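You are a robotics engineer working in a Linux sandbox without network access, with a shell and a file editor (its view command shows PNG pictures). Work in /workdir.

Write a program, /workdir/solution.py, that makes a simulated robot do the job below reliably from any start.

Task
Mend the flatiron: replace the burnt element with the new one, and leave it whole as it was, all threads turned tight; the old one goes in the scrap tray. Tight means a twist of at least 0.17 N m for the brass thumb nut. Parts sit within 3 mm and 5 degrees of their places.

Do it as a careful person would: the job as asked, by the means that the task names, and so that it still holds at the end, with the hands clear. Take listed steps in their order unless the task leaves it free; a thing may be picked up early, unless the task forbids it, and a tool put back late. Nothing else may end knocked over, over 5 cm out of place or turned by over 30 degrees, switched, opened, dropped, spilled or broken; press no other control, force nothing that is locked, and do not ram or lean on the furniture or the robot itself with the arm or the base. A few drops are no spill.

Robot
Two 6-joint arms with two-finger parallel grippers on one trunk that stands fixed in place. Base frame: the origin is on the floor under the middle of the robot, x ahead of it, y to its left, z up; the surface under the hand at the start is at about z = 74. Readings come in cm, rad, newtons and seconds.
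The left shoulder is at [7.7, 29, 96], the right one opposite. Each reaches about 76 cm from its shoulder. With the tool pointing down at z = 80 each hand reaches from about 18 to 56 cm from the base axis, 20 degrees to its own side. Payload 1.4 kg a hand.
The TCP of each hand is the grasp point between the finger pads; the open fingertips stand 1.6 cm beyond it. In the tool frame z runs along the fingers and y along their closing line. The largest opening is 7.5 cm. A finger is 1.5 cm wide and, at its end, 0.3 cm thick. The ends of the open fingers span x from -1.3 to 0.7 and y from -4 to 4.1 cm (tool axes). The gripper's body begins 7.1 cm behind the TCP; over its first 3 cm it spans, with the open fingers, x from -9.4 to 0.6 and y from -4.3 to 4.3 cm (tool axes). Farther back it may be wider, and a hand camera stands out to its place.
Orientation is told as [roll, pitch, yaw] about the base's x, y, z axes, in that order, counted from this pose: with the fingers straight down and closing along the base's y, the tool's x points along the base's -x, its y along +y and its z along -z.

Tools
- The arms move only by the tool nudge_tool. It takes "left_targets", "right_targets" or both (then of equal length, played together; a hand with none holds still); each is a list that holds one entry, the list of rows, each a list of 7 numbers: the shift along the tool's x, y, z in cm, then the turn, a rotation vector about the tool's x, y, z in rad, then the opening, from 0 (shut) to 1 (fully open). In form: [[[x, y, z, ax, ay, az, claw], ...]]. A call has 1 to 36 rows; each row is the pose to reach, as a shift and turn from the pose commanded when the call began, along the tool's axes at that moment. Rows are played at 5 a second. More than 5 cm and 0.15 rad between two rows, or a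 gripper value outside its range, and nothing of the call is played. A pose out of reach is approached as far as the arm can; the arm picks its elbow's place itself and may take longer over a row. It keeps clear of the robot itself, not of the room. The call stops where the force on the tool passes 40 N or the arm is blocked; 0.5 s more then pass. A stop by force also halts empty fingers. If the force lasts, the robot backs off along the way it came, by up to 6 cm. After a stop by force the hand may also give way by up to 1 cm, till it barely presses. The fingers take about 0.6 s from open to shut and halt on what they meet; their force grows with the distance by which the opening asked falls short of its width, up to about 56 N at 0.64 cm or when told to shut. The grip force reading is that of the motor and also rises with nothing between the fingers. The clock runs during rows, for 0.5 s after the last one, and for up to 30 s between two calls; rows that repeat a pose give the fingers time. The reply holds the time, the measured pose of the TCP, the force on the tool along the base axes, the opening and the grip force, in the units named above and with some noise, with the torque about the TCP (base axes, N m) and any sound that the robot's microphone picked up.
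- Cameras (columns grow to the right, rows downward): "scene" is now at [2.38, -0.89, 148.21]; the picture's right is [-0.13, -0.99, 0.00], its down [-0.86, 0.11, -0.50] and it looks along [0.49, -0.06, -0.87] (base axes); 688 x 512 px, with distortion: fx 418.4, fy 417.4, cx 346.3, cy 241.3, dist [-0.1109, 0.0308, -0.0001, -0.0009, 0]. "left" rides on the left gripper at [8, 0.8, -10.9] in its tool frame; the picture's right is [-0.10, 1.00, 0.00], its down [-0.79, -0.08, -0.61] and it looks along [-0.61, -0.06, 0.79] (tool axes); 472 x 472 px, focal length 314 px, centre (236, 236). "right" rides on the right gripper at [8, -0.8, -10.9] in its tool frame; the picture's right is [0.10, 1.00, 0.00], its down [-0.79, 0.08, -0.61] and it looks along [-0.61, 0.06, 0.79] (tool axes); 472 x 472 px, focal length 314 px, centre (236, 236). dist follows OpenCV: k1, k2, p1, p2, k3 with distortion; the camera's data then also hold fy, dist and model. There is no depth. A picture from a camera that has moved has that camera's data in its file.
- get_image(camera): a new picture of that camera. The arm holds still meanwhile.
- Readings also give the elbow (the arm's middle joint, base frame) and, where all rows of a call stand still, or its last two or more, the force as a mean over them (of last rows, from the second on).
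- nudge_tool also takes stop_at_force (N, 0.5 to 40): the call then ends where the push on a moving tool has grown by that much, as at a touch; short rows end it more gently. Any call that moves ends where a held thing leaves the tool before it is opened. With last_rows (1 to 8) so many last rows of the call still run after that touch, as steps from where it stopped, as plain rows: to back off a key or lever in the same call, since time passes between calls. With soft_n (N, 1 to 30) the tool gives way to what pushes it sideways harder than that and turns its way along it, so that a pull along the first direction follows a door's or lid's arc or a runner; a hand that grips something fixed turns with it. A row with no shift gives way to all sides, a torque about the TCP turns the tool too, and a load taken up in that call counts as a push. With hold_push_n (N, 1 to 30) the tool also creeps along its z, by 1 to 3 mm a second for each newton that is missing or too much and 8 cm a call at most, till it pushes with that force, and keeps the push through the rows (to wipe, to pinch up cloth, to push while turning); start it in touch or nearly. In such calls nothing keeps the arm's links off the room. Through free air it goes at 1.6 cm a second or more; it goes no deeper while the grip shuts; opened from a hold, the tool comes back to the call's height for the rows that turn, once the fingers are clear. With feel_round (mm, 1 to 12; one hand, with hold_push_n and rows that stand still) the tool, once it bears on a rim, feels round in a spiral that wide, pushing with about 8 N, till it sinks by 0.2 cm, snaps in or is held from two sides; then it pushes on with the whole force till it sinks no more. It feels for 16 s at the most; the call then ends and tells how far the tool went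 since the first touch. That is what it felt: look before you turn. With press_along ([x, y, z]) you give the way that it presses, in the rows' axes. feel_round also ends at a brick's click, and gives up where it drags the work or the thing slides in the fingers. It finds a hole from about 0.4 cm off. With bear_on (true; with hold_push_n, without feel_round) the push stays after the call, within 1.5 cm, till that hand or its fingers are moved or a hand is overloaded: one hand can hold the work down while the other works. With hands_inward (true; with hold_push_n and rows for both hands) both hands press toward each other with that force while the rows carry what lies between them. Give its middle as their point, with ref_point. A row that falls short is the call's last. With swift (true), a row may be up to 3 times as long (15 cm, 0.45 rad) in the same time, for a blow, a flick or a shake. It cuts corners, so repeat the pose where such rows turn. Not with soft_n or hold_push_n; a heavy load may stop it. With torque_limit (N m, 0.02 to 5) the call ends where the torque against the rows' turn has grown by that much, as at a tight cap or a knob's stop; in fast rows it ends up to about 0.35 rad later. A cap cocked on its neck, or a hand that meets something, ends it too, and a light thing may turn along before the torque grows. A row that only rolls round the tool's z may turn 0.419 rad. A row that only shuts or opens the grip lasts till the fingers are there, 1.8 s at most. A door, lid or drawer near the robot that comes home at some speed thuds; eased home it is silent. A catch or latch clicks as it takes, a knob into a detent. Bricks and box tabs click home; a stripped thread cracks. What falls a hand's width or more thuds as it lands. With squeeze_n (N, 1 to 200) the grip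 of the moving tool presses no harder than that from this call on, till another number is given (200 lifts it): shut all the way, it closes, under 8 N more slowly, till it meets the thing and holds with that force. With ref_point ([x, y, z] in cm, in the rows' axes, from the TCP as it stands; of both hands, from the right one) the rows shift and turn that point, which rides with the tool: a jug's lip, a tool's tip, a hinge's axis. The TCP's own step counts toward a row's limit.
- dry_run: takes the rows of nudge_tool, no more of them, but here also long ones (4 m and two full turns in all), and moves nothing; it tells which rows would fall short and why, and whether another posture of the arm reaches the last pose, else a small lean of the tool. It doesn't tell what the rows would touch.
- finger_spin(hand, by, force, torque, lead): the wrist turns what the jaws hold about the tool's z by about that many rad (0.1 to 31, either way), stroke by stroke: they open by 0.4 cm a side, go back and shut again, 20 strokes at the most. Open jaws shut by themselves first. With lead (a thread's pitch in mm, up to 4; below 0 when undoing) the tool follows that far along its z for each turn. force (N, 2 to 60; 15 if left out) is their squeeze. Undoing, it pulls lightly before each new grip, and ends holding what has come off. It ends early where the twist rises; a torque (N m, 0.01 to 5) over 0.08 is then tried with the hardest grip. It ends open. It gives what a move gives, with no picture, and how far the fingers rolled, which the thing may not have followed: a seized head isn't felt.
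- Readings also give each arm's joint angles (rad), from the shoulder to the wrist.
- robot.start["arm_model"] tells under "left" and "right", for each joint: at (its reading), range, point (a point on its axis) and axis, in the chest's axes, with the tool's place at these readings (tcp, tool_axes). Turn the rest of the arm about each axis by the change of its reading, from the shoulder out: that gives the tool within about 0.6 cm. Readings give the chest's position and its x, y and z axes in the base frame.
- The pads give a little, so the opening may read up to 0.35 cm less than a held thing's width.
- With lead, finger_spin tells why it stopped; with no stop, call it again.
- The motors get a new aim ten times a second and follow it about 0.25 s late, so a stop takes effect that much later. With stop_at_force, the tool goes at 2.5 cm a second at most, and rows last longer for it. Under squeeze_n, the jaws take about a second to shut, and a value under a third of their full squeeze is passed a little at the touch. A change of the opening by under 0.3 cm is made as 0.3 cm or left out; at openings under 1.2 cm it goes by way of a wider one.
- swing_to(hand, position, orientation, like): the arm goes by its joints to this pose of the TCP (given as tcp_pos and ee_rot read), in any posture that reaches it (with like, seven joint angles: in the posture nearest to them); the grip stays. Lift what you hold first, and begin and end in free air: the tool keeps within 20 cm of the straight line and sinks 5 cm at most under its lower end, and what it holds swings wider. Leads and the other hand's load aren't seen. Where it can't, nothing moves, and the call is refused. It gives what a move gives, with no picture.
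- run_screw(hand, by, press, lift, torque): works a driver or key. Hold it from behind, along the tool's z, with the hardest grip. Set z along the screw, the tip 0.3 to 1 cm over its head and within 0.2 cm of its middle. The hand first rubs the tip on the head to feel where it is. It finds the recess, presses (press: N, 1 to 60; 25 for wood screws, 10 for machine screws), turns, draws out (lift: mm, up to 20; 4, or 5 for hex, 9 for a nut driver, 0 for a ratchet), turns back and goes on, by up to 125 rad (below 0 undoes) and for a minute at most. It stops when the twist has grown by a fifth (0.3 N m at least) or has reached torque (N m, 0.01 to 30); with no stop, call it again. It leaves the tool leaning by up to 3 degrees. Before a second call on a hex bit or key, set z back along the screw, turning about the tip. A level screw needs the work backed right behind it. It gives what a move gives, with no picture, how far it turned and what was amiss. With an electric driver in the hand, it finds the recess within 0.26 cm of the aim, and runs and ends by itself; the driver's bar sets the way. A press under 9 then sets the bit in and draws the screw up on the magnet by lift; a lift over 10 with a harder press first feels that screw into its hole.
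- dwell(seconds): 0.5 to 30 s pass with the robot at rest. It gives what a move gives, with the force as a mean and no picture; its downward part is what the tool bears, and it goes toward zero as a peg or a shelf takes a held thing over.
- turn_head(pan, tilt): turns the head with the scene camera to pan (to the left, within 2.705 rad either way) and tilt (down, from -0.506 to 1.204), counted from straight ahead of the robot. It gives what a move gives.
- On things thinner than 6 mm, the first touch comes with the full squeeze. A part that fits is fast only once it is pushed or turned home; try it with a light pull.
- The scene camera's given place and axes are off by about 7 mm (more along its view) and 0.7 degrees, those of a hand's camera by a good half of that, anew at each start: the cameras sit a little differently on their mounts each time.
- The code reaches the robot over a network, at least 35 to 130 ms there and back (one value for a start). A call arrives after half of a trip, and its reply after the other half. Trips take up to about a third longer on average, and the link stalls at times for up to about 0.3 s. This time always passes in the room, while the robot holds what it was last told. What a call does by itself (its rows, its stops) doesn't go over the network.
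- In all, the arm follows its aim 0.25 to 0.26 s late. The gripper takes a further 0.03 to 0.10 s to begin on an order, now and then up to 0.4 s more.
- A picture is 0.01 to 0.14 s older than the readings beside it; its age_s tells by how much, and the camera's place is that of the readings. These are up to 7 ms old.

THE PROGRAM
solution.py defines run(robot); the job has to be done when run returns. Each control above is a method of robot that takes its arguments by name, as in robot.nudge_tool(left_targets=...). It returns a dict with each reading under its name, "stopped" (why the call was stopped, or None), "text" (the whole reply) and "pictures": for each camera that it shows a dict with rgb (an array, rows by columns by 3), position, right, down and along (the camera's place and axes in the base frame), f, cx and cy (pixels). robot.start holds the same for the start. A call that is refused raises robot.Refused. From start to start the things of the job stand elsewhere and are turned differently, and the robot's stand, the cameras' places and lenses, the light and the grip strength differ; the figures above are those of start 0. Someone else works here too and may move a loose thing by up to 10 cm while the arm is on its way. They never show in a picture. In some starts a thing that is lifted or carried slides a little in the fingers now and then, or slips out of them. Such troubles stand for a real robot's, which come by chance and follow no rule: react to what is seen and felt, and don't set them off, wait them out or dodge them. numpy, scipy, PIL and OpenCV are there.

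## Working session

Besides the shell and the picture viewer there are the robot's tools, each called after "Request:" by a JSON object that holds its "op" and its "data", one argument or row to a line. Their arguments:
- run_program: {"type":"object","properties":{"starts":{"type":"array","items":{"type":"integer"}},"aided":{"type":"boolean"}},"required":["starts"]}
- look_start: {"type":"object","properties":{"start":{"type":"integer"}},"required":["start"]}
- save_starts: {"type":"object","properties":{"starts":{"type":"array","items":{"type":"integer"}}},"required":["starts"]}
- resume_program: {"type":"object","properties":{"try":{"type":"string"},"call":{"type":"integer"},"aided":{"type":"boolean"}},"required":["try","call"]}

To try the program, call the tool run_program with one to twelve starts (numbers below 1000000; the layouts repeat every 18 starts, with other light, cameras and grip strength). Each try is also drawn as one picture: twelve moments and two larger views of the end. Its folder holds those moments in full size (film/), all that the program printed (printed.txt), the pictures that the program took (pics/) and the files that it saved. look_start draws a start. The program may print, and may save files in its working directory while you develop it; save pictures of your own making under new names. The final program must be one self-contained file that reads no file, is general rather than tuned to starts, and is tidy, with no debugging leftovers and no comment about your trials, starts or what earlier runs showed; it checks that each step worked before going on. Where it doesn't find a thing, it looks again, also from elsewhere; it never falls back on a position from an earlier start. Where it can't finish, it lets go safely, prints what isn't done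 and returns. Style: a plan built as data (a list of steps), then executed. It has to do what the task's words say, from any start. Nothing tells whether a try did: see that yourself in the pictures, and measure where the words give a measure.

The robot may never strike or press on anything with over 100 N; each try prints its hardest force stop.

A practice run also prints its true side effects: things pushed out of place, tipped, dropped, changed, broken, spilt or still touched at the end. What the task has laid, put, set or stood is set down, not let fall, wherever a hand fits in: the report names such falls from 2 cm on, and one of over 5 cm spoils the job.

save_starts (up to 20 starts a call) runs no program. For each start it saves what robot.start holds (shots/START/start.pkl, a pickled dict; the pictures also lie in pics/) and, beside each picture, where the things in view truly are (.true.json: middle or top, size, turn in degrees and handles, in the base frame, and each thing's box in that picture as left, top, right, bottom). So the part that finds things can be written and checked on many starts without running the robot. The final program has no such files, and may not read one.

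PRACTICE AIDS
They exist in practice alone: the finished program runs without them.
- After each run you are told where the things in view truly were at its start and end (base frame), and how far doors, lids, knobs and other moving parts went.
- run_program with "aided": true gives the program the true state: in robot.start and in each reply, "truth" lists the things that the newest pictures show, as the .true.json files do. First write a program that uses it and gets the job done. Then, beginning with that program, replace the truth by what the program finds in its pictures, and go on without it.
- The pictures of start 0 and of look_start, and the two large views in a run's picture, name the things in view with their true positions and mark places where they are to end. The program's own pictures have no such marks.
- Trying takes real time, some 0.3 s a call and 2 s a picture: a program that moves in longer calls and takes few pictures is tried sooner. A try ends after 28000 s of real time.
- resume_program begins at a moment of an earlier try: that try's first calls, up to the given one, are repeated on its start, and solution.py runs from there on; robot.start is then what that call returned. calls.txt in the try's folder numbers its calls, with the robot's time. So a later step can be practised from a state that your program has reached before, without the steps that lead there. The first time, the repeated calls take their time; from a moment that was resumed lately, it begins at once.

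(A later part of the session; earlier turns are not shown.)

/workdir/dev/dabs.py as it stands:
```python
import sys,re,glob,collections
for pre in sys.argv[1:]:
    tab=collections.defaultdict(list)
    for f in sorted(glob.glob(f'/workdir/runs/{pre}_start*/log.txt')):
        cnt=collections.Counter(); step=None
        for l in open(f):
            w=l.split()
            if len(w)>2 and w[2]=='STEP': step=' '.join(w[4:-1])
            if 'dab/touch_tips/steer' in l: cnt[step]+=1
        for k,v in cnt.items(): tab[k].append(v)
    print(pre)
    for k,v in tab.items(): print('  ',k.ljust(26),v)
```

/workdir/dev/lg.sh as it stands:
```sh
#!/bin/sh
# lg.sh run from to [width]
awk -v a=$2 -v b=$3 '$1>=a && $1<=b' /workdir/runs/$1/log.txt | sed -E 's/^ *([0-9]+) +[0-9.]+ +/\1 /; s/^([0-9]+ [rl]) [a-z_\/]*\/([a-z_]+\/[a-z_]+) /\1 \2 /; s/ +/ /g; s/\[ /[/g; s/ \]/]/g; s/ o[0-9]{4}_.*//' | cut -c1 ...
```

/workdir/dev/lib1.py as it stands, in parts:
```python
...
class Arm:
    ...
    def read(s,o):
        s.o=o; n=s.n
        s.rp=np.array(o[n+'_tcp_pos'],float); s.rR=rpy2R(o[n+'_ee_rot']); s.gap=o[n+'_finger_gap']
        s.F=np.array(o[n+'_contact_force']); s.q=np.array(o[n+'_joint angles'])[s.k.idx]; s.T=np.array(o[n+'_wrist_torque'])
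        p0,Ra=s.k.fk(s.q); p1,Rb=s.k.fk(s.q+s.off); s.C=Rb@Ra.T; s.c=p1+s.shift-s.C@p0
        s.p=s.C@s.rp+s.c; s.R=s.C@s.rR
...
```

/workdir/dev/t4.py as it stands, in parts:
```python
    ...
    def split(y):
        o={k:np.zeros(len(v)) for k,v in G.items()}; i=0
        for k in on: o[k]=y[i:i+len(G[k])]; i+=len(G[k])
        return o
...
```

```bash
cd /workdir; n=$(grep "TROUBLE" runs/023_start93/log.txt | head -1 | awk '{print $1}'); sh dev/lg.sh 023_start93 $((n-22)) $((n+1)) 170 | grep -v " T \(soleplate\|chrome\|red\|black\|brass\|iron\)" | head -50
```

```text
895 l take/lift 1 [50.60 0.12 77.35 y108.4 t[8.7 -25.]] lag [-0.02 -0.02 -0.15][0. 0.2 -0.1] F [1.8, -1.0, -1.6] tw 0.02 g 1.73 43.5
896 l glide/steer 2 [50.50 0.19 78.40 y108.5 t[8.6 -24.8]] lag [-0.13 0.04 -0.52][0.2 0.4 -0.1] F [2.7, -1.6, -1.0] tw 0.03 g 1.73 43.2
897 l glide/steer 2 [50.57 0.17 80.27 y108.3 t[9. -24.9]] lag [-0.17 0.07 -0.45][0.3 0.3 -0.1] F [1.7, -0.8, -0.9] tw 0.0 g 1.73 43.0
898 GRASP burnt element d [0.22 0.14 -0.3][-2.3 1. -1.9] nom [0.26 0.14 -0.42][-2.3 1.1 -1.8] share [0.82] [42.95 -2.47 78.28 y-158.7 t[-1.2 -1.6]]
898 T new element [34.3, -23.7, 76.6] -100.0 0 [75.7, 77.6]
898 T burnt element [44.1, -3.0, 78.8] -161.0 0 [77.9, 79.8]
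899 l travel/swing 14 [51.24 29.73 80.93 y179.6 t[27.2 -1.5]] lag [0.06 -0.21 -0.11][0. 0.3 -0.8] F [1.0, 0.4, -1.1] tw 0.0 g 1.7 41.9
900 l set_down/travel 1 [51.83 29.73 80.09 y179.8 t[28.5 -1.4]] lag [0.65 -0.21 0.95][0. -1.1 -0.6] F [0.6, -0.2, 1.7] tw -0.02 g 1.7 42.3
901 GRASP burnt element d [0.08 -0.12 0.35][1.6 -0.2 1.3] nom [0.34 0.03 -0.07][-0.7 1. -0.5] share [0.8] [51.91 21.54 78.01 y-90.1 t[-1.4 0.7]]
901 T new element [34.3, -23.7, 76.6] -100.0 0 [75.7, 77.6]
901 T burnt element [53.2, 21.6, 78.5] -91.0 5 [77.0, 80.0]
902 l lower/steer 4 [52.11 30.00 79.92 y-177.7 t[29.8 0.1]] lag [1.93 -0.21 2.38][-0.4 -4.1 -0.6] F [-1.7, -0.2, 7.7] tw 0.06 g 1.7 41.8
903 l lower/jiggle 18 [52.56 30.00 79.92 y-178.0 t[30.9 0.]] lag [0.45 0. 0.8][0.1 -1.2 -0.2] F [0.2, 0.5, 0.0] tw 0.03 g 1.7 42.0
904 l lower/steer 4 [52.36 30.07 79.92 y-177.9 t[30.2 0.3]] lag [1.98 0.05 1.49][-0.1 -4.6 -0.2] F [0.0, 0.0, 2.2] tw -0.02 g 1.7 42.2
905 l lower/jiggle 18 [52.77 30.16 79.92 y-178.3 t[31.2 0.5]] lag [0.41 0.09 0.8][0.4 -1.2 -0.1] F [-0.1, -0.2, 1.7] tw 0.0 g 1.7 42.6
906 l lower/steer 4 [52.49 30.10 79.92 y-178.0 t[30.4 0.6]] lag [2.07 0.17 1.49][0.5 -4.7 -0.] F [-0.7, -0.2, 2.7] tw -0.06 g 1.7 41.8
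907 l lower/jiggle 18 [52.85 30.13 79.91 y-178.5 t[31.1 0.6]] lag [0.36 0.03 0.79][0.2 -0.9 -0.3] F [-0.9, 0.1, 1.5] tw 0.0 g 1.7 42.7
908 l lower/steer 4 [52.61 30.12 79.91 y-178.0 t[30.6 0.7]] lag [2.15 0.13 1.49][0.4 -4.7 -0.2] F [0.1, 0.1, 1.7] tw -0.01 g 1.7 42.3
909 l lower/jiggle 18 [53.08 30.11 79.95 y-178.6 t[31.6 0.5]] lag [0.47 -0.01 0.84][0.1 -1.2 -0.5] F [0.0, -0.8, 0.9] tw -0.01 g 1.7 42.1
910 l lower/steer 4 [52.47 30.08 79.91 y-177.8 t[30.3 0.6]] lag [2.11 0.05 1.5][0.1 -4.6 -0.3] F [-0.4, 0.2, 2.1] tw 0.0 g 1.7 42.0
911 l lower/jiggle 18 [53.05 30.07 79.97 y-178.0 t[31.2 0.7]] lag [0.58 -0.01 0.86][0.2 -1.1 -0.1] F [-0.3, -0.4, 0.7] tw 0.01 g 1.7 42.3
912 l lower/steer 4 [52.48 30.03 79.90 y-178.2 t[30.7 0.5]] lag [2.24 -0. 1.48][0.2 -5. -0.2] F [0.5, -0.2, 2.7] tw -0.01 g 1.7 42.4
913 l lower/jiggle 18 [52.89 30.00 79.91 y-178.5 t[31.3 0.3]] lag [0.41 -0.03 0.81][-0. -0.7 -0.3] F [-1.5, 0.0, 1.0] tw 0.0 g 1.7 42.0
914 l lower/steer 4 [52.36 30.10 79.91 y-178.1 t[30.6 0.7]] lag [1.94 0.04 1.5][0.3 -4.5 -0.3] F [1.6, 0.0, 2.6] tw -0.04 g 1.7 42.6
915 l lower/jiggle 18 [52.71 29.99 79.88 y-178.6 t[31.6 0.3]] lag [0.35 -0.1 0.78][-0.2 -1.2 -0.6] F [-0.9, 0.4, 0.9] tw -0.01 g 1.7 42.8
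916 l lower/steer 4 [52.30 30.11 79.91 y-178.1 t[30.2 0.8]] lag [1.82 -0.02 1.5][0.1 -4.5 -0.5] F [-0.2, 0.0, 2.9] tw 0.03 g 1.7 42.2
917 l lower/jiggle 18 [52.54 30.11 79.84 y-178.5 t[30.9 0.7]] lag [0.24 -0. 0.73][0.1 -0.9 -0.4] F [-3.4, -0.5, 1.8] tw -0.04 g 1.7 42.2
917 TROUBLE the burnt element doesn't come to rest in its place
917 LOWER burnt element [-0.02 1.84 2.43 y-0.2 t[0.2 -4.2]]
917 T new element [34.3, -23.7, 76.6] -100.0 0 [75.7, 77.6]
917 T burnt element [54.4, 21.8, 78.2] -89.0 8 [76.6, 79.8]
917 RECOVER
917 T new element [34.3, -23.7, 76.6] -100.0 0 [75.7, 77.6]
917 T burnt element [54.4, 21.8, 78.2] -89.0 8 [76.6, 79.8]
917 T scrap None -87.0 None None
917 T scrap tray [51.9, 21.9, 76.3] -87.0 0 [74.9, 77.7]
918 l recover/free_hand 2 [52.62 30.06 79.90 y-178.4 t[31. 0.6]] lag [0.32 -0.05 0.79][0. -1. -0.3] F [-0.8, 0.0, 0.4] tw 0.0 g 1.7 42.2
```

```bash
cd /workdir; for s in 90 92 93 95 97 98 104 105 107; do echo == $s; grep -E "PERCH" -A1 runs/023_start$s/log.txt | grep -E "PERCH| T red" | head -3 | sed -E 's/ +/ /g' | cut -c1-150; done
```

```text
== 90
 518 674.1 PERCH 0.556431510362054 5.936770178587325
 548 707.7 PERCHED False [29.65 -26.24 80.33 y-68.1 t[-0.4 0.1]]
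== 92
 556 755.6 PERCH 0.41202015206556913 5.080533173379549
 594 801.3 PERCHED False [38.51 -15.04 74.86 y170.4 t[-0.4 -0.1]]
== 93
 532 669.7 PERCH 0.5703734805163809 0.7450458153736634
 562 702.5 PERCHED False [33.34 -22.96 80.39 y-99.6 t[ 0.6 -0.3]]
== 95
 582 728.9 PERCH 0.619220191597412 3.9799403103324917
== 97
 549 758.2 PERCH 0.4389102792381285 0.0934344820718992
 582 798.0 PERCHED False [37.99 -23.92 80.51 y-118.4 t[-0.1 -0.2]]
== 98
 543 684.9 PERCH 0.6830611403898021 1.2889113832014611
 588 733.3 PERCHED False [33.31 -28.45 74.90 y-107.4 t[-0. 0.]]
== 104
 527 717.7 PERCH 0.5239032791624765 1.2070107540386608
 612 820.5 PERCHED False [82.91 5.18 74.90 y-104.2 t[-0. 0.]]
== 105
 554 748.8 PERCH 0.6319727435138857 5.781519579580919
 585 785.0 PERCHED False [29.79 -36.38 80.85 y-115.8 t[0.1 0.9]]
== 107
 557 702.1 PERCH 0.6910056240541143 4.597568716390623
```

```bash
cd /workdir; sh dev/lg.sh 023_start98 588 606 190 | grep -v " T \(chrome\|brass\|iron\|burnt\|scrap\|new\)" | head -40; ls runs/023_start98/film | head -20
```

```text
588 SEE knob True [33.31 -28.45 74.90 y-107.4 t[-0. 0.]] d [-0.11 -0.06 0.][0. -0. -0.] score [0.87 0.41 0.39] share [0.84 0.81 0.76 0.84 0.74] view [1. 1. 1. 1. 1.] 0.1s
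588 T red heat knob [33.8, -28.2, 75.5] -90.0 0 [74.9, 76.2]
588 PERCHED False [33.31 -28.45 74.90 y-107.4 t[-0. 0.]]
588 T soleplate [26.8, -26.5, 80.9] -107.0 0 [74.9, 86.9]
588 T red heat knob [33.8, -28.2, 75.5] -90.0 0 [74.9, 76.2]
588 STEP 18 put on the knob 1756
588 TAKE right knob 3.1 0.24 -0.4
589 r travel/swing 7 [33.68 -28.21 83.29 y-167.5 t[-13.2 -3.4]] lag [0.14 0.19 -0.21][-0.4 -0.1 -0.] F [2.4, -0.6, -0.3] tw 0.02 g 5.6 0.1
590 r look_down_on/travel 2 [33.63 -28.34 81.33 y-167.5 t[-13.1 -3.3]] lag [0.09 0.06 0.05][-0.4 -0.2 0.1] F [0.1, 0.2, 0.0] tw 0.0 g 5.6 0.1
591 r glance/snapshot 1 [33.63 -28.33 81.34 y-167.5 t[-13.1 -3.3]] lag [0.09 0.07 0.06][-0.4 -0.2 0.] F [0.1, 0.5, 0.1] tw 0.01 g 5.6 0.1
592 SEE knob True [33.20 -28.51 74.91 y-167.4 t[-0. -0.]] d [-0.1 -0.05 0.][0. -0. 0.] score [0.81 0.43 0.42] share [0.8 0.76 0.8 0.76 0.78] view [1. 1. 1. 1. 1.] 0.0s
592 T red heat knob [33.8, -28.2, 75.5] -90.0 0 [74.9, 76.2]
593 r glide/steer 1 [33.39 -28.36 81.18 y-167.4 t[-13.3 -2.9]] lag [0.01 0.16 0.02][-0.3 -0.3 -0.1] F [2.0, -0.1, 0.0] tw -0.01 g 5.6 0.1
594 r glide/steer 3 [33.45 -28.38 80.74 y-167.5 t[-13. -3.]] lag [0.05 0.19 1.77][-0.4 -0.5 -0.1] F [-0.9, 1.7, 11.5] tw 0.06 g 5.58 0.1
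595 r glide/steer 4 [32.72 -28.19 80.46 y-168.1 t[-15.7 -3.1]] lag [-0.66 0.46 5.18][-0.7 1.9 -0.8] F [2.2, 5.2, 30.0] tw -0.11 g 5.53 0.1
595 TROUBLE the right hand is held up
595 RECOVER
595 T soleplate [26.8, -26.5, 80.9] -107.0 0 [74.9, 86.9]
595 T thermostat [27.1, -25.6, 78.9] -107.0 0 [76.8, 81.1]
595 T red heat knob [33.8, -28.2, 75.5] -90.0 0 [74.9, 76.2]
595 T black iron handle [34.5, -35.8, 77.7] -115.0 11 [74.9, 80.4]
596 r withdraw/travel 5 [33.26 -28.17 83.34 y-167.4 t[-14. -2.2]] lag [-0.13 0.48 -0.18][0.4 0.2 -0.3] F [-0.5, 0.1, -0.9] tw -0.05 g 5.6 0.0
597 r travel/swing 9 [27.09 -41.94 99.55 y151.9 t[8.1 -4.2]] lag [0.09 0.06 -0.45][0.4 0.4 0.6] F [-0.8, 1.0, 0.2] tw 0.01 g 5.6 0.1
599 TAKE right knob 3.1 0.24 -0.5
600 r travel/swing 8 [33.46 -28.54 83.61 y-167.8 t[-13.3 -2.7]] lag [0.02 -0.08 0.11][0.2 -0. -0.4] F [-1.4, -0.9, -0.4] tw 0.0 g 5.6 0.0
601 r look_down_on/travel 2 [33.64 -28.49 81.69 y-167.8 t[-13.1 -2.7]] lag [0.2 -0.04 0.41][0.2 -0.2 -0.4] F [-1.1, 0.3, 0.3] tw -0.02 g 5.6 0.1
602 r glance/snapshot 1 [33.62 -28.48 81.68 y-167.8 t[-13.1 -2.7]] lag [0.18 -0.03 0.4][0.2 -0.2 -0.4] F [-0.2, 0.1, 0.1] tw 0.01 g 5.6 0.1
603 SEE knob True [33.20 -28.49 74.91 y-167.4 t[-0. 0.]] d [-0. 0.02 0.][-0. -0. 0.] score [0.83 0.44 0.42] share [0.78 0.77 0.77 0.78 0.78] view [1. 1. 1. 1. 1.] 0.0s
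603 T red heat knob [33.8, -28.2, 75.5] -90.0 0 [74.9, 76.2]
604 r glide/steer 1 [33.39 -28.50 81.15 y-167.7 t[-13.2 -2.8]] lag [0.15 -0.09 0.34][0.2 -0.3 -0.7] F [1.0, 0.1, -0.6] tw 0.02 g 5.6 0.0
605 r glide/steer 3 [33.48 -28.43 80.43 y-167.4 t[-13.2 -2.8]] lag [0.22 -0.05 1.8][0.3 -0.4 -0.6] F [2.2, -0.7, 10.5] tw -0.06 g 5.6 0.1
606 r glide/steer 4 [33.49 -28.40 80.23 y-167.7 t[-14.1 -3.1]] lag [0.28 -0.01 4.95][0.1 0.4 -0.8] F [2.6, 2.0, 28.2] tw -0.09 g 5.58 0.1
606 TROUBLE the right hand is held up
606 RECOVER
606 T soleplate [26.8, -26.5, 80.9] -107.0 0 [74.9, 86.9]
606 T thermostat [27.0, -25.6, 78.9] -107.0 0 [76.8, 81.1]
606 T red heat knob [33.8, -28.2, 75.5] -90.0 0 [74.9, 76.2]
606 T black iron handle [35.3, -36.3, 77.5] -116.0 0 [74.9, 80.1]
00_0s.png
01_32s.png
02_67s.png
03_112s.png
04_152s.png
05_219s.png
06_302s.png
07_419s.png
08_576s.png
09_674s.png
10_771s.png
11_863s.png
```

View /workdir/runs/023_start98/film.png

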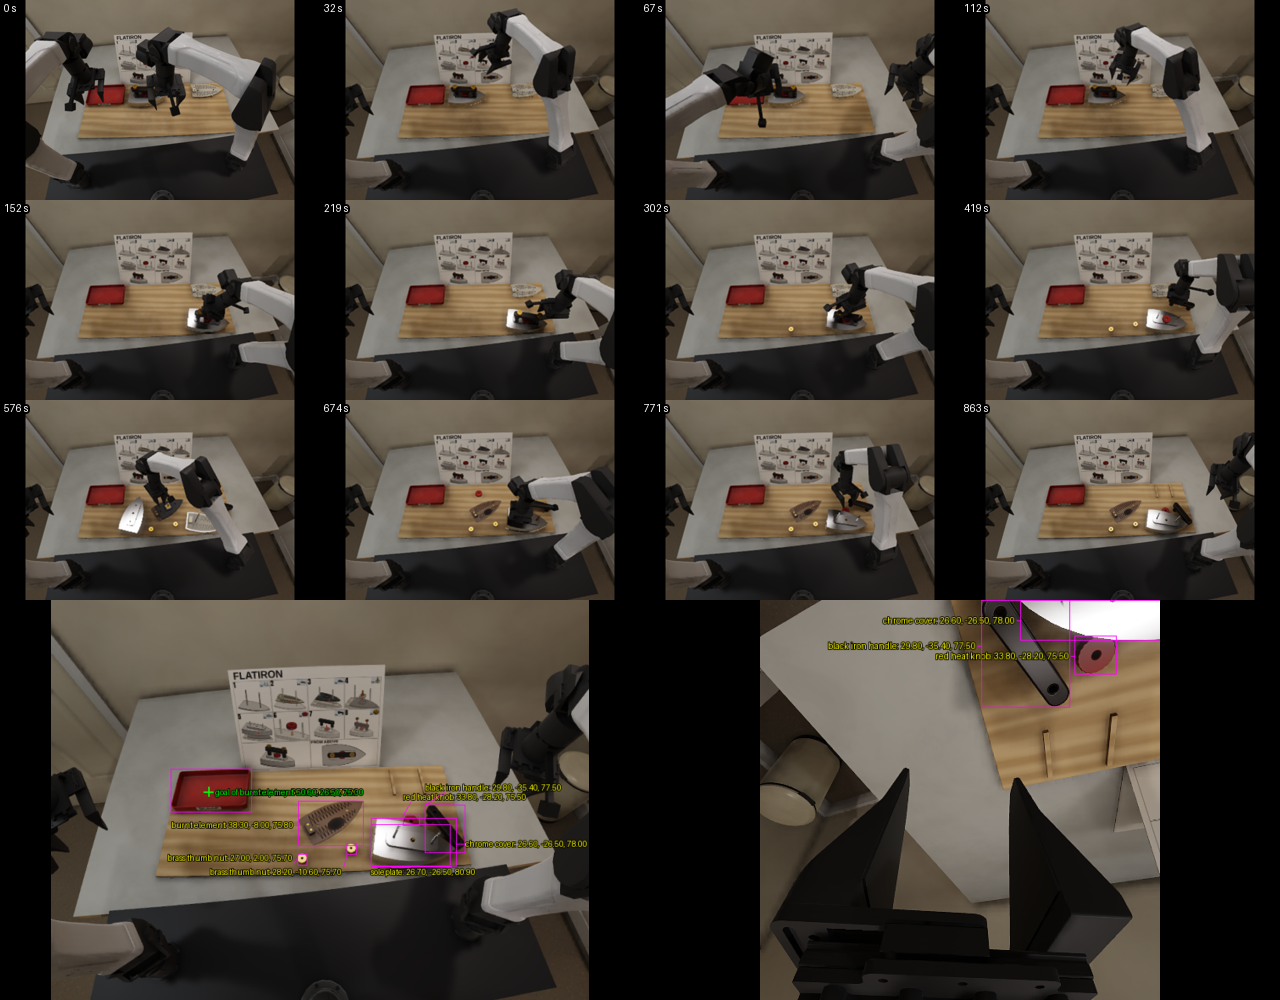

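```bash
cd /workdir; cat dev/src/00_head.py dev/src/10_geometry.py dev/src/20_shapes.py dev/src/30_vision.py dev/src/45_calibration.py; cat dev/build.sh
```

```text
"""Mend the flatiron: strip it, swap the burnt element for the new one and build it up again.

Lengths are in cm, angles in rad. A pose is a 4 x 4 matrix; a step between two poses is a shift
and a rotation vector. The frame of every part of the iron has x toward the tip and its origin
in the part's underside.
"""
import collections
import functools
import itertools

import cv2
import numpy as np
from scipy.optimize import least_squares
from scipy.spatial.transform import Rotation


class Trouble(Exception):
    """A step did not work."""


# ---------------------------------------------------------------------------------- geometry

def vec(*values):
    return np.array(values, float)


def unit(v):
    return v / (np.linalg.norm(v, axis=-1, keepdims=True) + 1e-12)


def wrap(angle):
    return (angle + np.pi) % (2 * np.pi) - np.pi


def pose(position=(0, 0, 0), turn=(0, 0, 0)):
    position, turn = np.broadcast_arrays(np.array(position, float), np.array(turn, float))
    T = np.tile(np.eye(4), position.shape[:-1] + (1, 1))
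    T[..., :3, :3] = Rotation.from_rotvec(turn.reshape(-1, 3).copy()).as_matrix().reshape(turn.shape + (3,))
    T[..., :3, 3] = position
    return T


def flat(x=0., y=0., z=0., yaw=0.):
    x, y, z, yaw = np.broadcast_arrays(x, y, z, yaw)
    return pose(np.stack([x, y, z], -1), np.stack([0 * yaw, 0 * yaw, yaw], -1))


def inverse(T):
    return np.linalg.inv(T)


def apply(T, points):
    return np.asarray(points, float) @ np.swapaxes(T[..., :3, :3], -1, -2) + T[..., None, :3, 3]


def point(T, x=0., y=0., z=0.):
    return T[..., :3, :] @ vec(x, y, z, 1)


def yaw_of(T):
    return np.arctan2(T[..., 1, 0], T[..., 0, 0])


def tilt_of(T):
    return np.arccos(np.clip(T[..., 2, 2], -1, 1))


def upright(T):
    return tilt_of(T) < 0.35


def level(T, z):
    """The upright pose at height z that has the place and the heading of T."""
    return flat(T[0, 3], T[1, 3], z, yaw_of(T))


def raised(T, dz):
    return flat(z=dz) @ T


def step_between(A, B):
    return np.r_[B[:3, 3] - A[:3, 3], Rotation.from_matrix(B[:3, :3] @ A[:3, :3].T).as_rotvec()]


def stepped(T, step):
    """T shifted along the base axes and turned about its own origin."""
    result = pose(turn=step[3:]) @ T
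    result[:3, 3] = T[:3, 3] + step[:3]
    return result


def line(A, B, stride):
    """Poses on the straight way from A, left out, to B."""
    step = step_between(A, B)
    count = int(max(np.linalg.norm(step[:3]) / stride, np.linalg.norm(step[3:]) / 0.12)) + 1
    return [stepped(A, step * (k + 1) / count) for k in range(count)]


def apart(A, B):
    return np.linalg.norm(A[..., :2, 3] - B[..., :2, 3], axis=-1)


def downward(x, y, z, yaw=0., pitch=0., roll=0.):
    """A tool pose with the fingers down; at zero yaw the hand's camera is on the -x side."""
    return flat(x, y, z, yaw) @ pose(turn=(0, pitch, 0)) @ pose(turn=(roll, 0, 0)) @ np.diag([-1., 1, -1, 1])


# ------------------------------------------------------------------------------------ shapes

def disc(x, y, radius):
    angles = np.arange(20) * np.pi / 10
    return np.c_[x + radius * np.cos(angles), y + radius * np.sin(angles)]


def slab(x, y, length, width, corner=0.):
    """A rectangle with rounded corners."""
    arc = np.linspace(0, np.pi / 2, 6) if corner else vec(0)
    return np.vstack([
        vec(x + sx * (length / 2 - corner), y + sy * (width / 2 - corner))
        + corner * np.c_[np.cos(arc + k * np.pi / 2), np.sin(arc + k * np.pi / 2)]
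        for k, (sx, sy) in enumerate([(1, 1), (-1, 1), (-1, -1), (1, -1)])])


def boat(stations, half_widths):
    side = np.c_[stations, half_widths]
    return np.vstack([side * [1, -1], side[::-1]])


class Prism:
    """A convex upright prism; without height it is a mark or the mouth of a hole.

    Its `edges` are those that show in a picture: the far and the near rim of the top,
    the foot, and the upright sides. `shade` is the look of its top.
    """

    def __init__(self, outline, bottom, top, edges="far near foot sides", shade=None):
        self.outline, self.bottom, self.top, self.edges, self.shade = outline, bottom, top, edges, shade
        sides = np.roll(outline, -1, 0) - outline
        lengths = np.linalg.norm(sides, axis=1)
        self.normals = unit(sides)[:, ::-1] * [1, -1]
        self.limits = (self.normals * outline).sum(1)
        count = int(np.clip(lengths.sum() / 0.35, 14, 200))
        along = (np.arange(count) + 0.5) * lengths.sum() / count
        self.side = np.searchsorted(np.cumsum(lengths), along)
        self.tangents = np.c_[unit(sides)[self.side], np.zeros(count)]
        rest = along - (np.cumsum(lengths) - lengths)[self.side]
        self.rim = outline[self.side] + rest[:, None] * self.tangents[:, :2]

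    def outside(self, points):
        """How far points lie outside the outline."""
        return (points[..., :2] @ self.normals.T - self.limits).max(-1)

    def contour(self, eye):
        """Points of the edges that face an eye or stand out against the background, with tangents."""
        ahead = self.normals @ eye[:2] - self.limits
        height = self.top - self.bottom
        rim = np.c_[self.rim, np.full(len(self.rim), self.top)]
        wall = ahead[self.side] * height / ((eye - rim) ** 2).sum(1)
        top = np.where(wall > 0, "near" in self.edges, "far" in self.edges)
        foot = ((wall > 0.008) | (eye[2] < self.bottom)) & ("foot" in self.edges)
        points, tangents = [rim[top], rim[foot] - [0, 0, height]], [self.tangents[top], self.tangents[foot]]
        if "sides" in self.edges:
            heights = np.arange(self.bottom + 0.2, self.top - 0.1, 0.3)
            for corner in self.outline[(ahead > 0) != np.roll(ahead > 0, 1)]:
                points.append(np.c_[np.tile(corner, (len(heights), 1)), heights])
                tangents.append(np.tile([0., 0, 1], (len(heights), 1)))
        return np.vstack(points), np.vstack(tangents)

    def hides(self, points, eye):
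        normals = np.vstack([np.c_[self.normals, np.zeros(len(self.normals))], [0, 0, 1], [0, 0, -1]])
        room = np.r_[self.limits, self.top, -self.bottom] - 0.02 - points @ normals.T
        rate = (eye - points) @ normals.T + 1e-9
        enter = np.where(rate < 0, room / rate, 0).max(1)
        return enter < np.where(rate > 0, room / rate, 1).min(1)

    def moved(self, T, shown=True):
        outline = self.outline @ flat(yaw=yaw_of(T))[:2, :2].T + T[:2, 3]
        return Prism(outline, self.bottom + T[2, 3], self.top + T[2, 3], *([self.edges, self.shade] if shown else [""]))

    def corners(self):
        return np.array([(x, y, z) for x, y in self.outline for z in (self.bottom, self.top)])

    def face(self):
        """Points spread over the top."""
        middle, rim = self.rim.mean(0), self.rim[::len(self.rim) // 10]
        spots = np.vstack([middle + share * (rim - middle) for share in (0.5, 0.8)])
        return np.c_[spots, np.full(len(spots), self.top)]


class Wire:
    """A chain of straight edges that hides nothing."""

    def __init__(self, corners):
        legs = [np.linspace(a, b, 5 + int(np.linalg.norm(b - a) / 0.2))[1:-1] for a, b in zip(corners, corners[1:])]
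        self.points = np.vstack(legs)
        self.tangents = unit(np.vstack([np.gradient(leg, axis=0) for leg in legs]))

    def contour(self, eye):
        return self.points, self.tangents

    def hides(self, points, eye):
        return np.zeros(len(points), bool)


def hidden(shape, points, eye):
    return np.any([prism.hides(points, eye) for prism in shape], axis=0)


def contour(shape, eye):
    """The edge points of a list of prisms that an eye can see, and their tangents."""
    points, tangents = (np.vstack(column) for column in zip(*(prism.contour(eye) for prism in shape)))
    seen = ~hidden(shape, points, eye)
    return points[seen], tangents[seen]
# ------------------------------------------------------------------------------------ vision

class Picture:
    """A camera's picture with the camera's pose; `free` marks what the gripper doesn't hide."""

    def __init__(self, data, eye=None):
        self.rgb = cv2.GaussianBlur(np.asarray(data["rgb"], np.float32), (0, 0), 0.6)
        self.focal = vec(data["f"], data.get("fy", data["f"]))
        self.centre = vec(data["cx"], data["cy"]) - 0.5
        self.dist = data.get("dist", np.zeros(5))
        self.given = self.given_pose(data)
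        self.eye = self.given if eye is None else eye
        self.free = np.pad(np.ones(np.array(self.rgb.shape[:2]) - 6, np.uint8), 3)

    @staticmethod
    def given_pose(data):
        axes = np.array([data["right"], data["down"], data["along"]]).T
        return pose(data["position"], Rotation.from_matrix(axes).as_rotvec())

    def project(self, points):
        local = (points - self.eye[:3, 3]) @ self.eye[:3, :3]
        x, y = np.moveaxis(local[..., :2] / np.maximum(local[..., 2:], 0.5), -1, 0)
        k1, k2, p1, p2, k3 = self.dist
        r2 = np.minimum(x * x + y * y, 2)
        radial = 1 + r2 * (k1 + r2 * (k2 + r2 * k3))
        bent = [x * radial + 2 * p1 * x * y + p2 * (r2 + 2 * x * x),
                y * radial + 2 * p2 * x * y + p1 * (r2 + 2 * y * y)]
        return np.stack(bent, -1) * self.focal + self.centre

    def blank(self, points):
        """Leave out the part of the picture that the hull of these points covers."""
        hull = cv2.convexHull(self.project(points).round().astype(np.int32))
        cv2.fillConvexPoly(self.free, hull, 0)
        cv2.polylines(self.free, [hull], True, 0, 5)

    def sample(self, pixels, image=None):
        grid = np.array(pixels, np.float32, ndmin=3)
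        values = cv2.remap(self.rgb if image is None else image, grid, None, cv2.INTER_LINEAR,
                           borderMode=cv2.BORDER_REPLICATE)
        return values if np.ndim(pixels) == 3 else values[0]

    def shows(self, points):
        return self.sample(self.project(points), self.free) > 0

    def nearest_edges(self, points, tangents, reach):
        """Seek an edge across each tangent: its pixel, its normal and its clearness from 0 to 1."""
        pixels = self.project(points)
        along = unit(self.project(points + 0.01 * tangents) - pixels)
        across = along[:, ::-1] * [1, -1]
        offsets = np.arange(-np.ceil(reach) - 1.5, np.ceil(reach) + 1.6, 0.5)
        line = pixels[:, None] + offsets[:, None] * across[:, None]
        colour = sum(self.sample(line + k * along[:, None]) for k in (-1, 0, 1)) / 3
        slope = np.linalg.norm(colour[:, 2:] - colour[:, :-2], axis=2)
        contrast = (slope / (colour[:, 1:-1].mean(2) + 40))[:, 1:-1]
        before, here, after = slope[:, :-2], slope[:, 1:-1], slope[:, 2:]
        offsets = offsets[2:-2]
        merit = ((here >= before) & (here > after)) * contrast / (contrast + 0.3)
        best = np.arange(len(points)), np.argmax(merit * np.exp(-(offsets / reach) ** 2), axis=1)
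        finer = 0.25 * (after - before)[best] / np.maximum((2 * here - before - after)[best], 1e-6)
        clear = (merit[best] > 0) * np.clip((contrast[best] - 0.025) / 0.06, 0, 1)
        return pixels + (offsets[best[1]] + np.clip(finer, -0.5, 0.5))[:, None] * across, across, clear


def shade_map(rgb, shade, usual):
    """How well colours suit a shade, from 0 to 1; `usual` is the picture's middle brightness."""
    bright = rgb.max(-1) / usual
    vivid = (rgb.max(-1) - rgb.min(-1)) / (rgb.max(-1) + 8)
    red = (0.6 - (rgb[..., 1] + 5) / (rgb[..., 0] + 5)) / 0.1
    terms = {"red": [red], "brass": [(vivid - 0.55) / 0.12, 1.5 - red], "grey": [(0.36 - vivid) / 0.1],
             "dark": [(0.6 - bright) / 0.2], "dull": [(0.9 - bright) / 0.2, 1 - red],
             "wood": [(vivid - 0.25) / 0.1, 1 - red, (bright - 0.6) / 0.3]}[shade]
    return np.clip(np.min(terms, axis=0), 0, 1)


def plan_view(picture, middle, half, cell):
    """A level plane as seen from above: its colours, and its edges as complex numbers at twice their angle."""
    x, y = np.meshgrid(*[np.arange(-half, half + 1) * cell] * 2)
    points = middle + np.stack([x, y, 0 * x], -1)
    pixels_per_cell = picture.focal[0] * cell / np.linalg.norm(middle - picture.eye[:3, 3])
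    rgb = picture.sample(picture.project(points), cv2.GaussianBlur(picture.rgb, (0, 0), 0.45 * pixels_per_cell))
    free = cv2.erode(picture.shows(points).astype(np.uint8), np.ones((3, 3), np.uint8))
    slope = (cv2.Sobel(rgb, -1, 1, 0) + 1j * cv2.Sobel(rgb, -1, 0, 1)) / 4
    edges = (slope ** 2).sum(-1) / (rgb.mean(-1) + 40) ** 2
    return rgb, (free * edges / (np.abs(edges) + 0.02)).astype(np.complex64), free


def search(shape, guess, picture, radius, turn):
    """The likeliest poses of a shape within a radius and a turn of a guess, with scores up to 1."""
    size = max(np.linalg.norm(prism.outline, axis=1).max() for prism in shape)
    cell = max(size / 45, 0.08, np.linalg.norm(guess[:3, 3] - picture.eye[:3, 3]) / picture.focal[0])
    shifts, margin = int(radius / cell) + 1, int(size / cell) + 2
    view = functools.cache(lambda z: plan_view(picture, guess[:3, 3] + [0, 0, z], shifts + margin, cell))
    usual = np.median(picture.rgb.max(-1)[picture.free > 0])
    shades = functools.cache(lambda z, shade: shade_map(view(z)[0], shade, usual) * view(z)[2])

    def window(image, spot):
        column, row = np.round(spot[:2] / cell).astype(int) + margin
        return image[row:row + 2 * shifts + 1, column:column + 2 * shifts + 1]

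    found = []
    for yaw in yaw_of(guess) + np.linspace(-turn, turn, 2 * int(np.ceil(turn * size / cell / 1.5)) + 1):
        eye, turned = point(inverse(flat(*guess[:3, 3], yaw)) @ picture.eye), flat(yaw=yaw)
        points, tangents = contour(shape, eye)
        chosen = np.flatnonzero(tangents[:, 2] == 0)[::1 + len(points) // 130]
        outline = sum(window(view(spot[2])[1], spot) * -complex(x, -y) ** 2
                      for spot, (x, y, _) in zip(apply(turned, points[chosen]), apply(turned, tangents[chosen])))
        faces = [window(shades(prism.top, prism.shade), spot) for prism in shape if prism.shade
                 for spot in apply(turned, prism.face()[~hidden(shape, prism.face(), eye)])]
        score = 0.7 * outline.real / len(chosen) + 0.3 * sum(faces) / max(len(faces), 1)
        for _ in range(3):
            row, column = np.unravel_index(score.argmax(), score.shape)
            place = guess[:3, 3] + cell * vec(column - shifts, row - shifts, 0)
            found.append((score[row, column], flat(*place, yaw)))
            score[max(row - 4, 0):row + 5, max(column - 4, 0):column + 5] = -1
    best = []
    for score, T in sorted(found, key=lambda entry: -entry[0]):
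        if all(np.linalg.norm(step_between(T, other) * np.repeat([1, size], 3)) > 4 * cell for _, other in best):
            best.append((score, T))
        if len(best) == 3:
            break
    return best


def fit(shape, guess, pictures, spread, reaches=(6, 4, 3, 2, 2, 1.5), start=None):
    """Draw a shape onto the edges in pictures; `spread` is how far each freedom may be off the guess.

    Gives the pose, the share of the edge points in view that lie on an edge, and the share in view.
    """
    T = guess if start is None else start
    prior = 1 / np.array(spread, float) ** 2
    for reach in reaches:
        slopes, misses, clear, in_view = [], [], [], []
        for picture in pictures:
            points, tangents = contour(shape, point(inverse(T) @ picture.eye))
            shown = picture.shows(apply(T, points))
            in_view.extend(shown)
            if shown.any():
                points, tangents = points[shown], tangents[shown]
                edges, across, clearness = picture.nearest_edges(apply(T, points), tangents @ T[:3, :3].T, reach)
                moved = picture.project(apply(T @ pose(*np.split(1e-4 * np.eye(7, 6), 2, axis=1)), points))
                miss = ((edges - moved) * across).sum(-1)
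                slopes.append((miss[6] - miss[:6]).T / 1e-4)
                misses.append(miss[6])
                clear.append(clearness)
        if not misses:
            return T, 0., 0.
        J, miss, clear = np.vstack(slopes), np.concatenate(misses), np.concatenate(clear)
        off, step = step_between(np.eye(4), inverse(guess) @ T), np.zeros(6)
        for scale in (0.6, 0.4, 0.3):
            weight = clear / (1 + ((miss - J @ step) / (scale * reach)) ** 2)
            step = np.linalg.solve(J.T * weight @ J + np.diag(prior), J.T @ (weight * miss) - prior * off)
        T = T @ pose(step[:3], step[3:])
    return T, np.mean(clear * (np.abs(miss - J @ step) < 1.2)), np.mean(in_view)




# ------------------------------------------------------------------------------- calibration

def features(picture):
    """Keypoints of a picture as rays in the camera's frame, and their descriptors."""
    grey = cv2.cvtColor(picture.rgb, cv2.COLOR_RGB2GRAY)
    grey = np.clip(grey * 150 / np.median(grey[picture.free > 0]), 0, 255).astype(np.uint8)
    sift = cv2.SIFT_create(contrastThreshold=0.02, sigma=1.3, enable_precise_upscale=True)
    keys, descriptors = sift.detectAndCompute(grey, cv2.erode(picture.free, np.ones((9, 9), np.uint8)))
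    if len(keys) < 20:
        return np.zeros((2, 3)), np.zeros((2, 128), np.float32)
    small = np.array([key.size < 14 for key in keys])
    bent = (np.array([key.pt for key in keys])[small] - picture.centre) / picture.focal
    rays = cv2.undistortPoints(bent[:, None], np.eye(3), picture.dist)[:, 0]
    return np.c_[rays, np.ones(len(rays))], descriptors[small]


def matches(pictures):
    """Rays to the same spot from two pictures: the pictures' numbers and the rays, pair by pair."""
    found, numbers, rays = [features(picture) for picture in pictures], [], []
    for i, j in itertools.combinations(range(len(pictures)), 2):
        pairs = np.array([(found[i][0][best.queryIdx], found[j][0][best.trainIdx])
                          for best, next_best in cv2.BFMatcher().knnMatch(found[i][1], found[j][1], k=2)
                          if best.distance < 0.7 * next_best.distance])
        if len(pairs) >= 15:
            agree = cv2.findEssentialMat(pairs[:, 0, :2].copy(), pairs[:, 1, :2].copy(), np.eye(3),
                                         cv2.RANSAC, 0.99, 0.0025)[1]
            if agree is not None and agree.sum() >= 12:
                rays.extend(pairs[agree.ravel() > 0])
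                numbers.extend([(i, j)] * int(agree.sum()))
    return np.array(numbers), np.array(rays)


def ray_misses(eyes, numbers, rays):
    """The angles by which matched rays fail to meet."""
    first, second = np.einsum("nkab,nkb->kna", eyes[numbers][..., :3, :3], unit(rays))
    baseline = eyes[numbers[:, 0], :3, 3] - eyes[numbers[:, 1], :3, 3]
    one, other = np.cross(baseline, first), np.cross(baseline, second)
    return (one * second).sum(1) / np.sqrt((one ** 2 + other ** 2).sum(1))


def mount_from_fingers(arm, pictures):
    """The pose of a hand's camera on its tool. In the mean of many pictures only the fingers are sharp."""
    mean = Picture({**arm.robot.start["pictures"][arm.name], "rgb": np.mean([p.rgb for p in pictures], 0)}, arm.mount)
    shift, share, _ = fit([Wire(finger[:7]) for finger in fingers(arm.gap)], np.eye(4), [mean],
                          [0.6] * 3 + [0.008] * 3, (30, 20, 15, 10, 6, 4, 3, 2))
    if share < 0.8:
        raise Trouble(f"the {arm.name} camera doesn't show the fingers")
    return inverse(shift) @ arm.mount


def calibrate(scene, views):
    """Set the offsets of the arms' joints so that all pictures agree; gives the scene camera's error."""
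    numbers, rays = matches([scene] + [picture for pictures in views.values() for picture in pictures])
    if len(rays) < 500:
        raise Trouble("the pictures have too little in common")
    numbers, rays = (column[::1 + len(rays) // 8000] for column in (numbers, rays))
    motors = {arm: arm.motors(np.array([picture.tool for picture in views[arm]])) for arm in views}
    mounts = {arm: arm.mount for arm in views}
    spread = np.repeat([0.7, 0.012] + [0.02, 0.045, 0.05, 0.004, 0.7] * len(views), 3)

    def misses(unknowns):
        values = unknowns * spread
        eyes = [scene.given @ pose(values[:3], values[3:6])]
        for arm, own in zip(views, values[6:].reshape(-1, 15)):
            arm.offsets, arm.mount = own[:6], pose(own[6:9], own[9:12]) @ mounts[arm]
            eyes.extend(pose(own[12:]) @ arm.forward(motors[arm] + arm.bend(motors[arm])) @ arm.mount)
        return ray_misses(np.array(eyes), numbers, rays)

    best = np.zeros(len(spread))
    for scale in (0.05, 0.01, 0.003, 0.0015):
        best = least_squares(lambda x: np.r_[np.arctan(misses(x) / scale) * np.sqrt(600 / len(rays)), x],
                             best, max_nfev=10).x
    if np.median(np.abs(misses(best))) > 0.003:
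        raise Trouble("the pictures don't agree")
    for arm, own in zip(views, (best * spread)[6:].reshape(-1, 15)):
        arm.shift(pose(own[12:]))
    return pose(*(best * spread)[:6].reshape(2, 3))
#!/bin/sh
cd /workdir; cat dev/src/[0-9]*.py > dev/sol.py
```

```bash
cd /workdir; python - <<'E'
import glob
fs=sorted(glob.glob('dev/src/[0-9]*.py'))
for i,f in enumerate(fs):
    t=open(f).read().strip('\n')
    open(f,'w').write(('\n\n' if i else '')+t+'\n')
E
cat > dev/lint.py <<'E'
import ast,re,sys,collections
t=open('/workdir/dev/sol.py').read()
for i,l in enumerate(t.split('\n'),1):
    if len(l)>120: print('long',i,len(l))
    if l!=l.rstrip(): print('trailing',i)
if '\n\n\n\n' in t: print('too many blank lines')
tree=ast.parse(t)
loads=collections.Counter(n.id for n in ast.walk(tree) if isinstance(n,ast.Name) and isinstance(n.ctx,ast.Load))
attrs=collections.Counter(n.attr for n in ast.walk(tree) if isinstance(n,ast.Attribute) and isinstance(n.ctx,ast.Load))
for n in ast.walk(tree):
    if isinstance(n,(ast.FunctionDef,ast.ClassDef)) and not loads[n.name] and not attrs[n.name] and not n.name.startswith('__') and n.name!='run': print('unused def',n.name)
    if isinstance(n,ast.Attribute) and isinstance(n.ctx,ast.Store) and not attrs[n.attr]: print('unused attr',n.attr)
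    if isinstance(n,ast.FunctionDef):
        L={m.id for m in ast.walk(n) if isinstance(m,ast.Name) and isinstance(m.ctx,ast.Load)}
        S={m.id for m in ast.walk(n) if isinstance(m,ast.Name) and isinstance(m.ctx,ast.Store)}|{a.arg for a in n.args.args}
        for s in S-L-{'_','self'}: print('unused local',n.name,s)
for n in tree.body:
    if isinstance(n,ast.Assign):
        for m in ast.walk(n.targets[0]):
            if isinstance(m,ast.Name) and not loads[m.id]: print('unused global',m.id)
import builtins
defined={m.id for m in ast.walk(tree) if isinstance(m,ast.Name) and isinstance(m.ctx,ast.Store)}|{n.name for n in ast.walk(tree) if isinstance(n,(ast.FunctionDef,ast.ClassDef,ast.ExceptHandler))}|{a.arg for a in ast.walk(tree) if isinstance(a,ast.arg)}|{(a.asname or a.name) for a in ast.walk(tree) if isinstance(a,ast.alias)}|set(dir(builtins))
print('undefined',set(loads)-defined, 'lines',t.count('\n'))
E
sh dev/build.sh; python dev/lint.py; cp dev/sol.py solution.py; python -c "import solution; print(len(solution.PLAN))"; rm -rf dev/src_024; cp -r dev/src dev/src_024; df -h /workdir | tail -1; du -sh runs
```

```text
unused local contour eye
unused local hides eye
unused attr left
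undefined set() lines 1793
25
/dev/vda        252G  7.1G   75G   9% /
4.4G	runs
```

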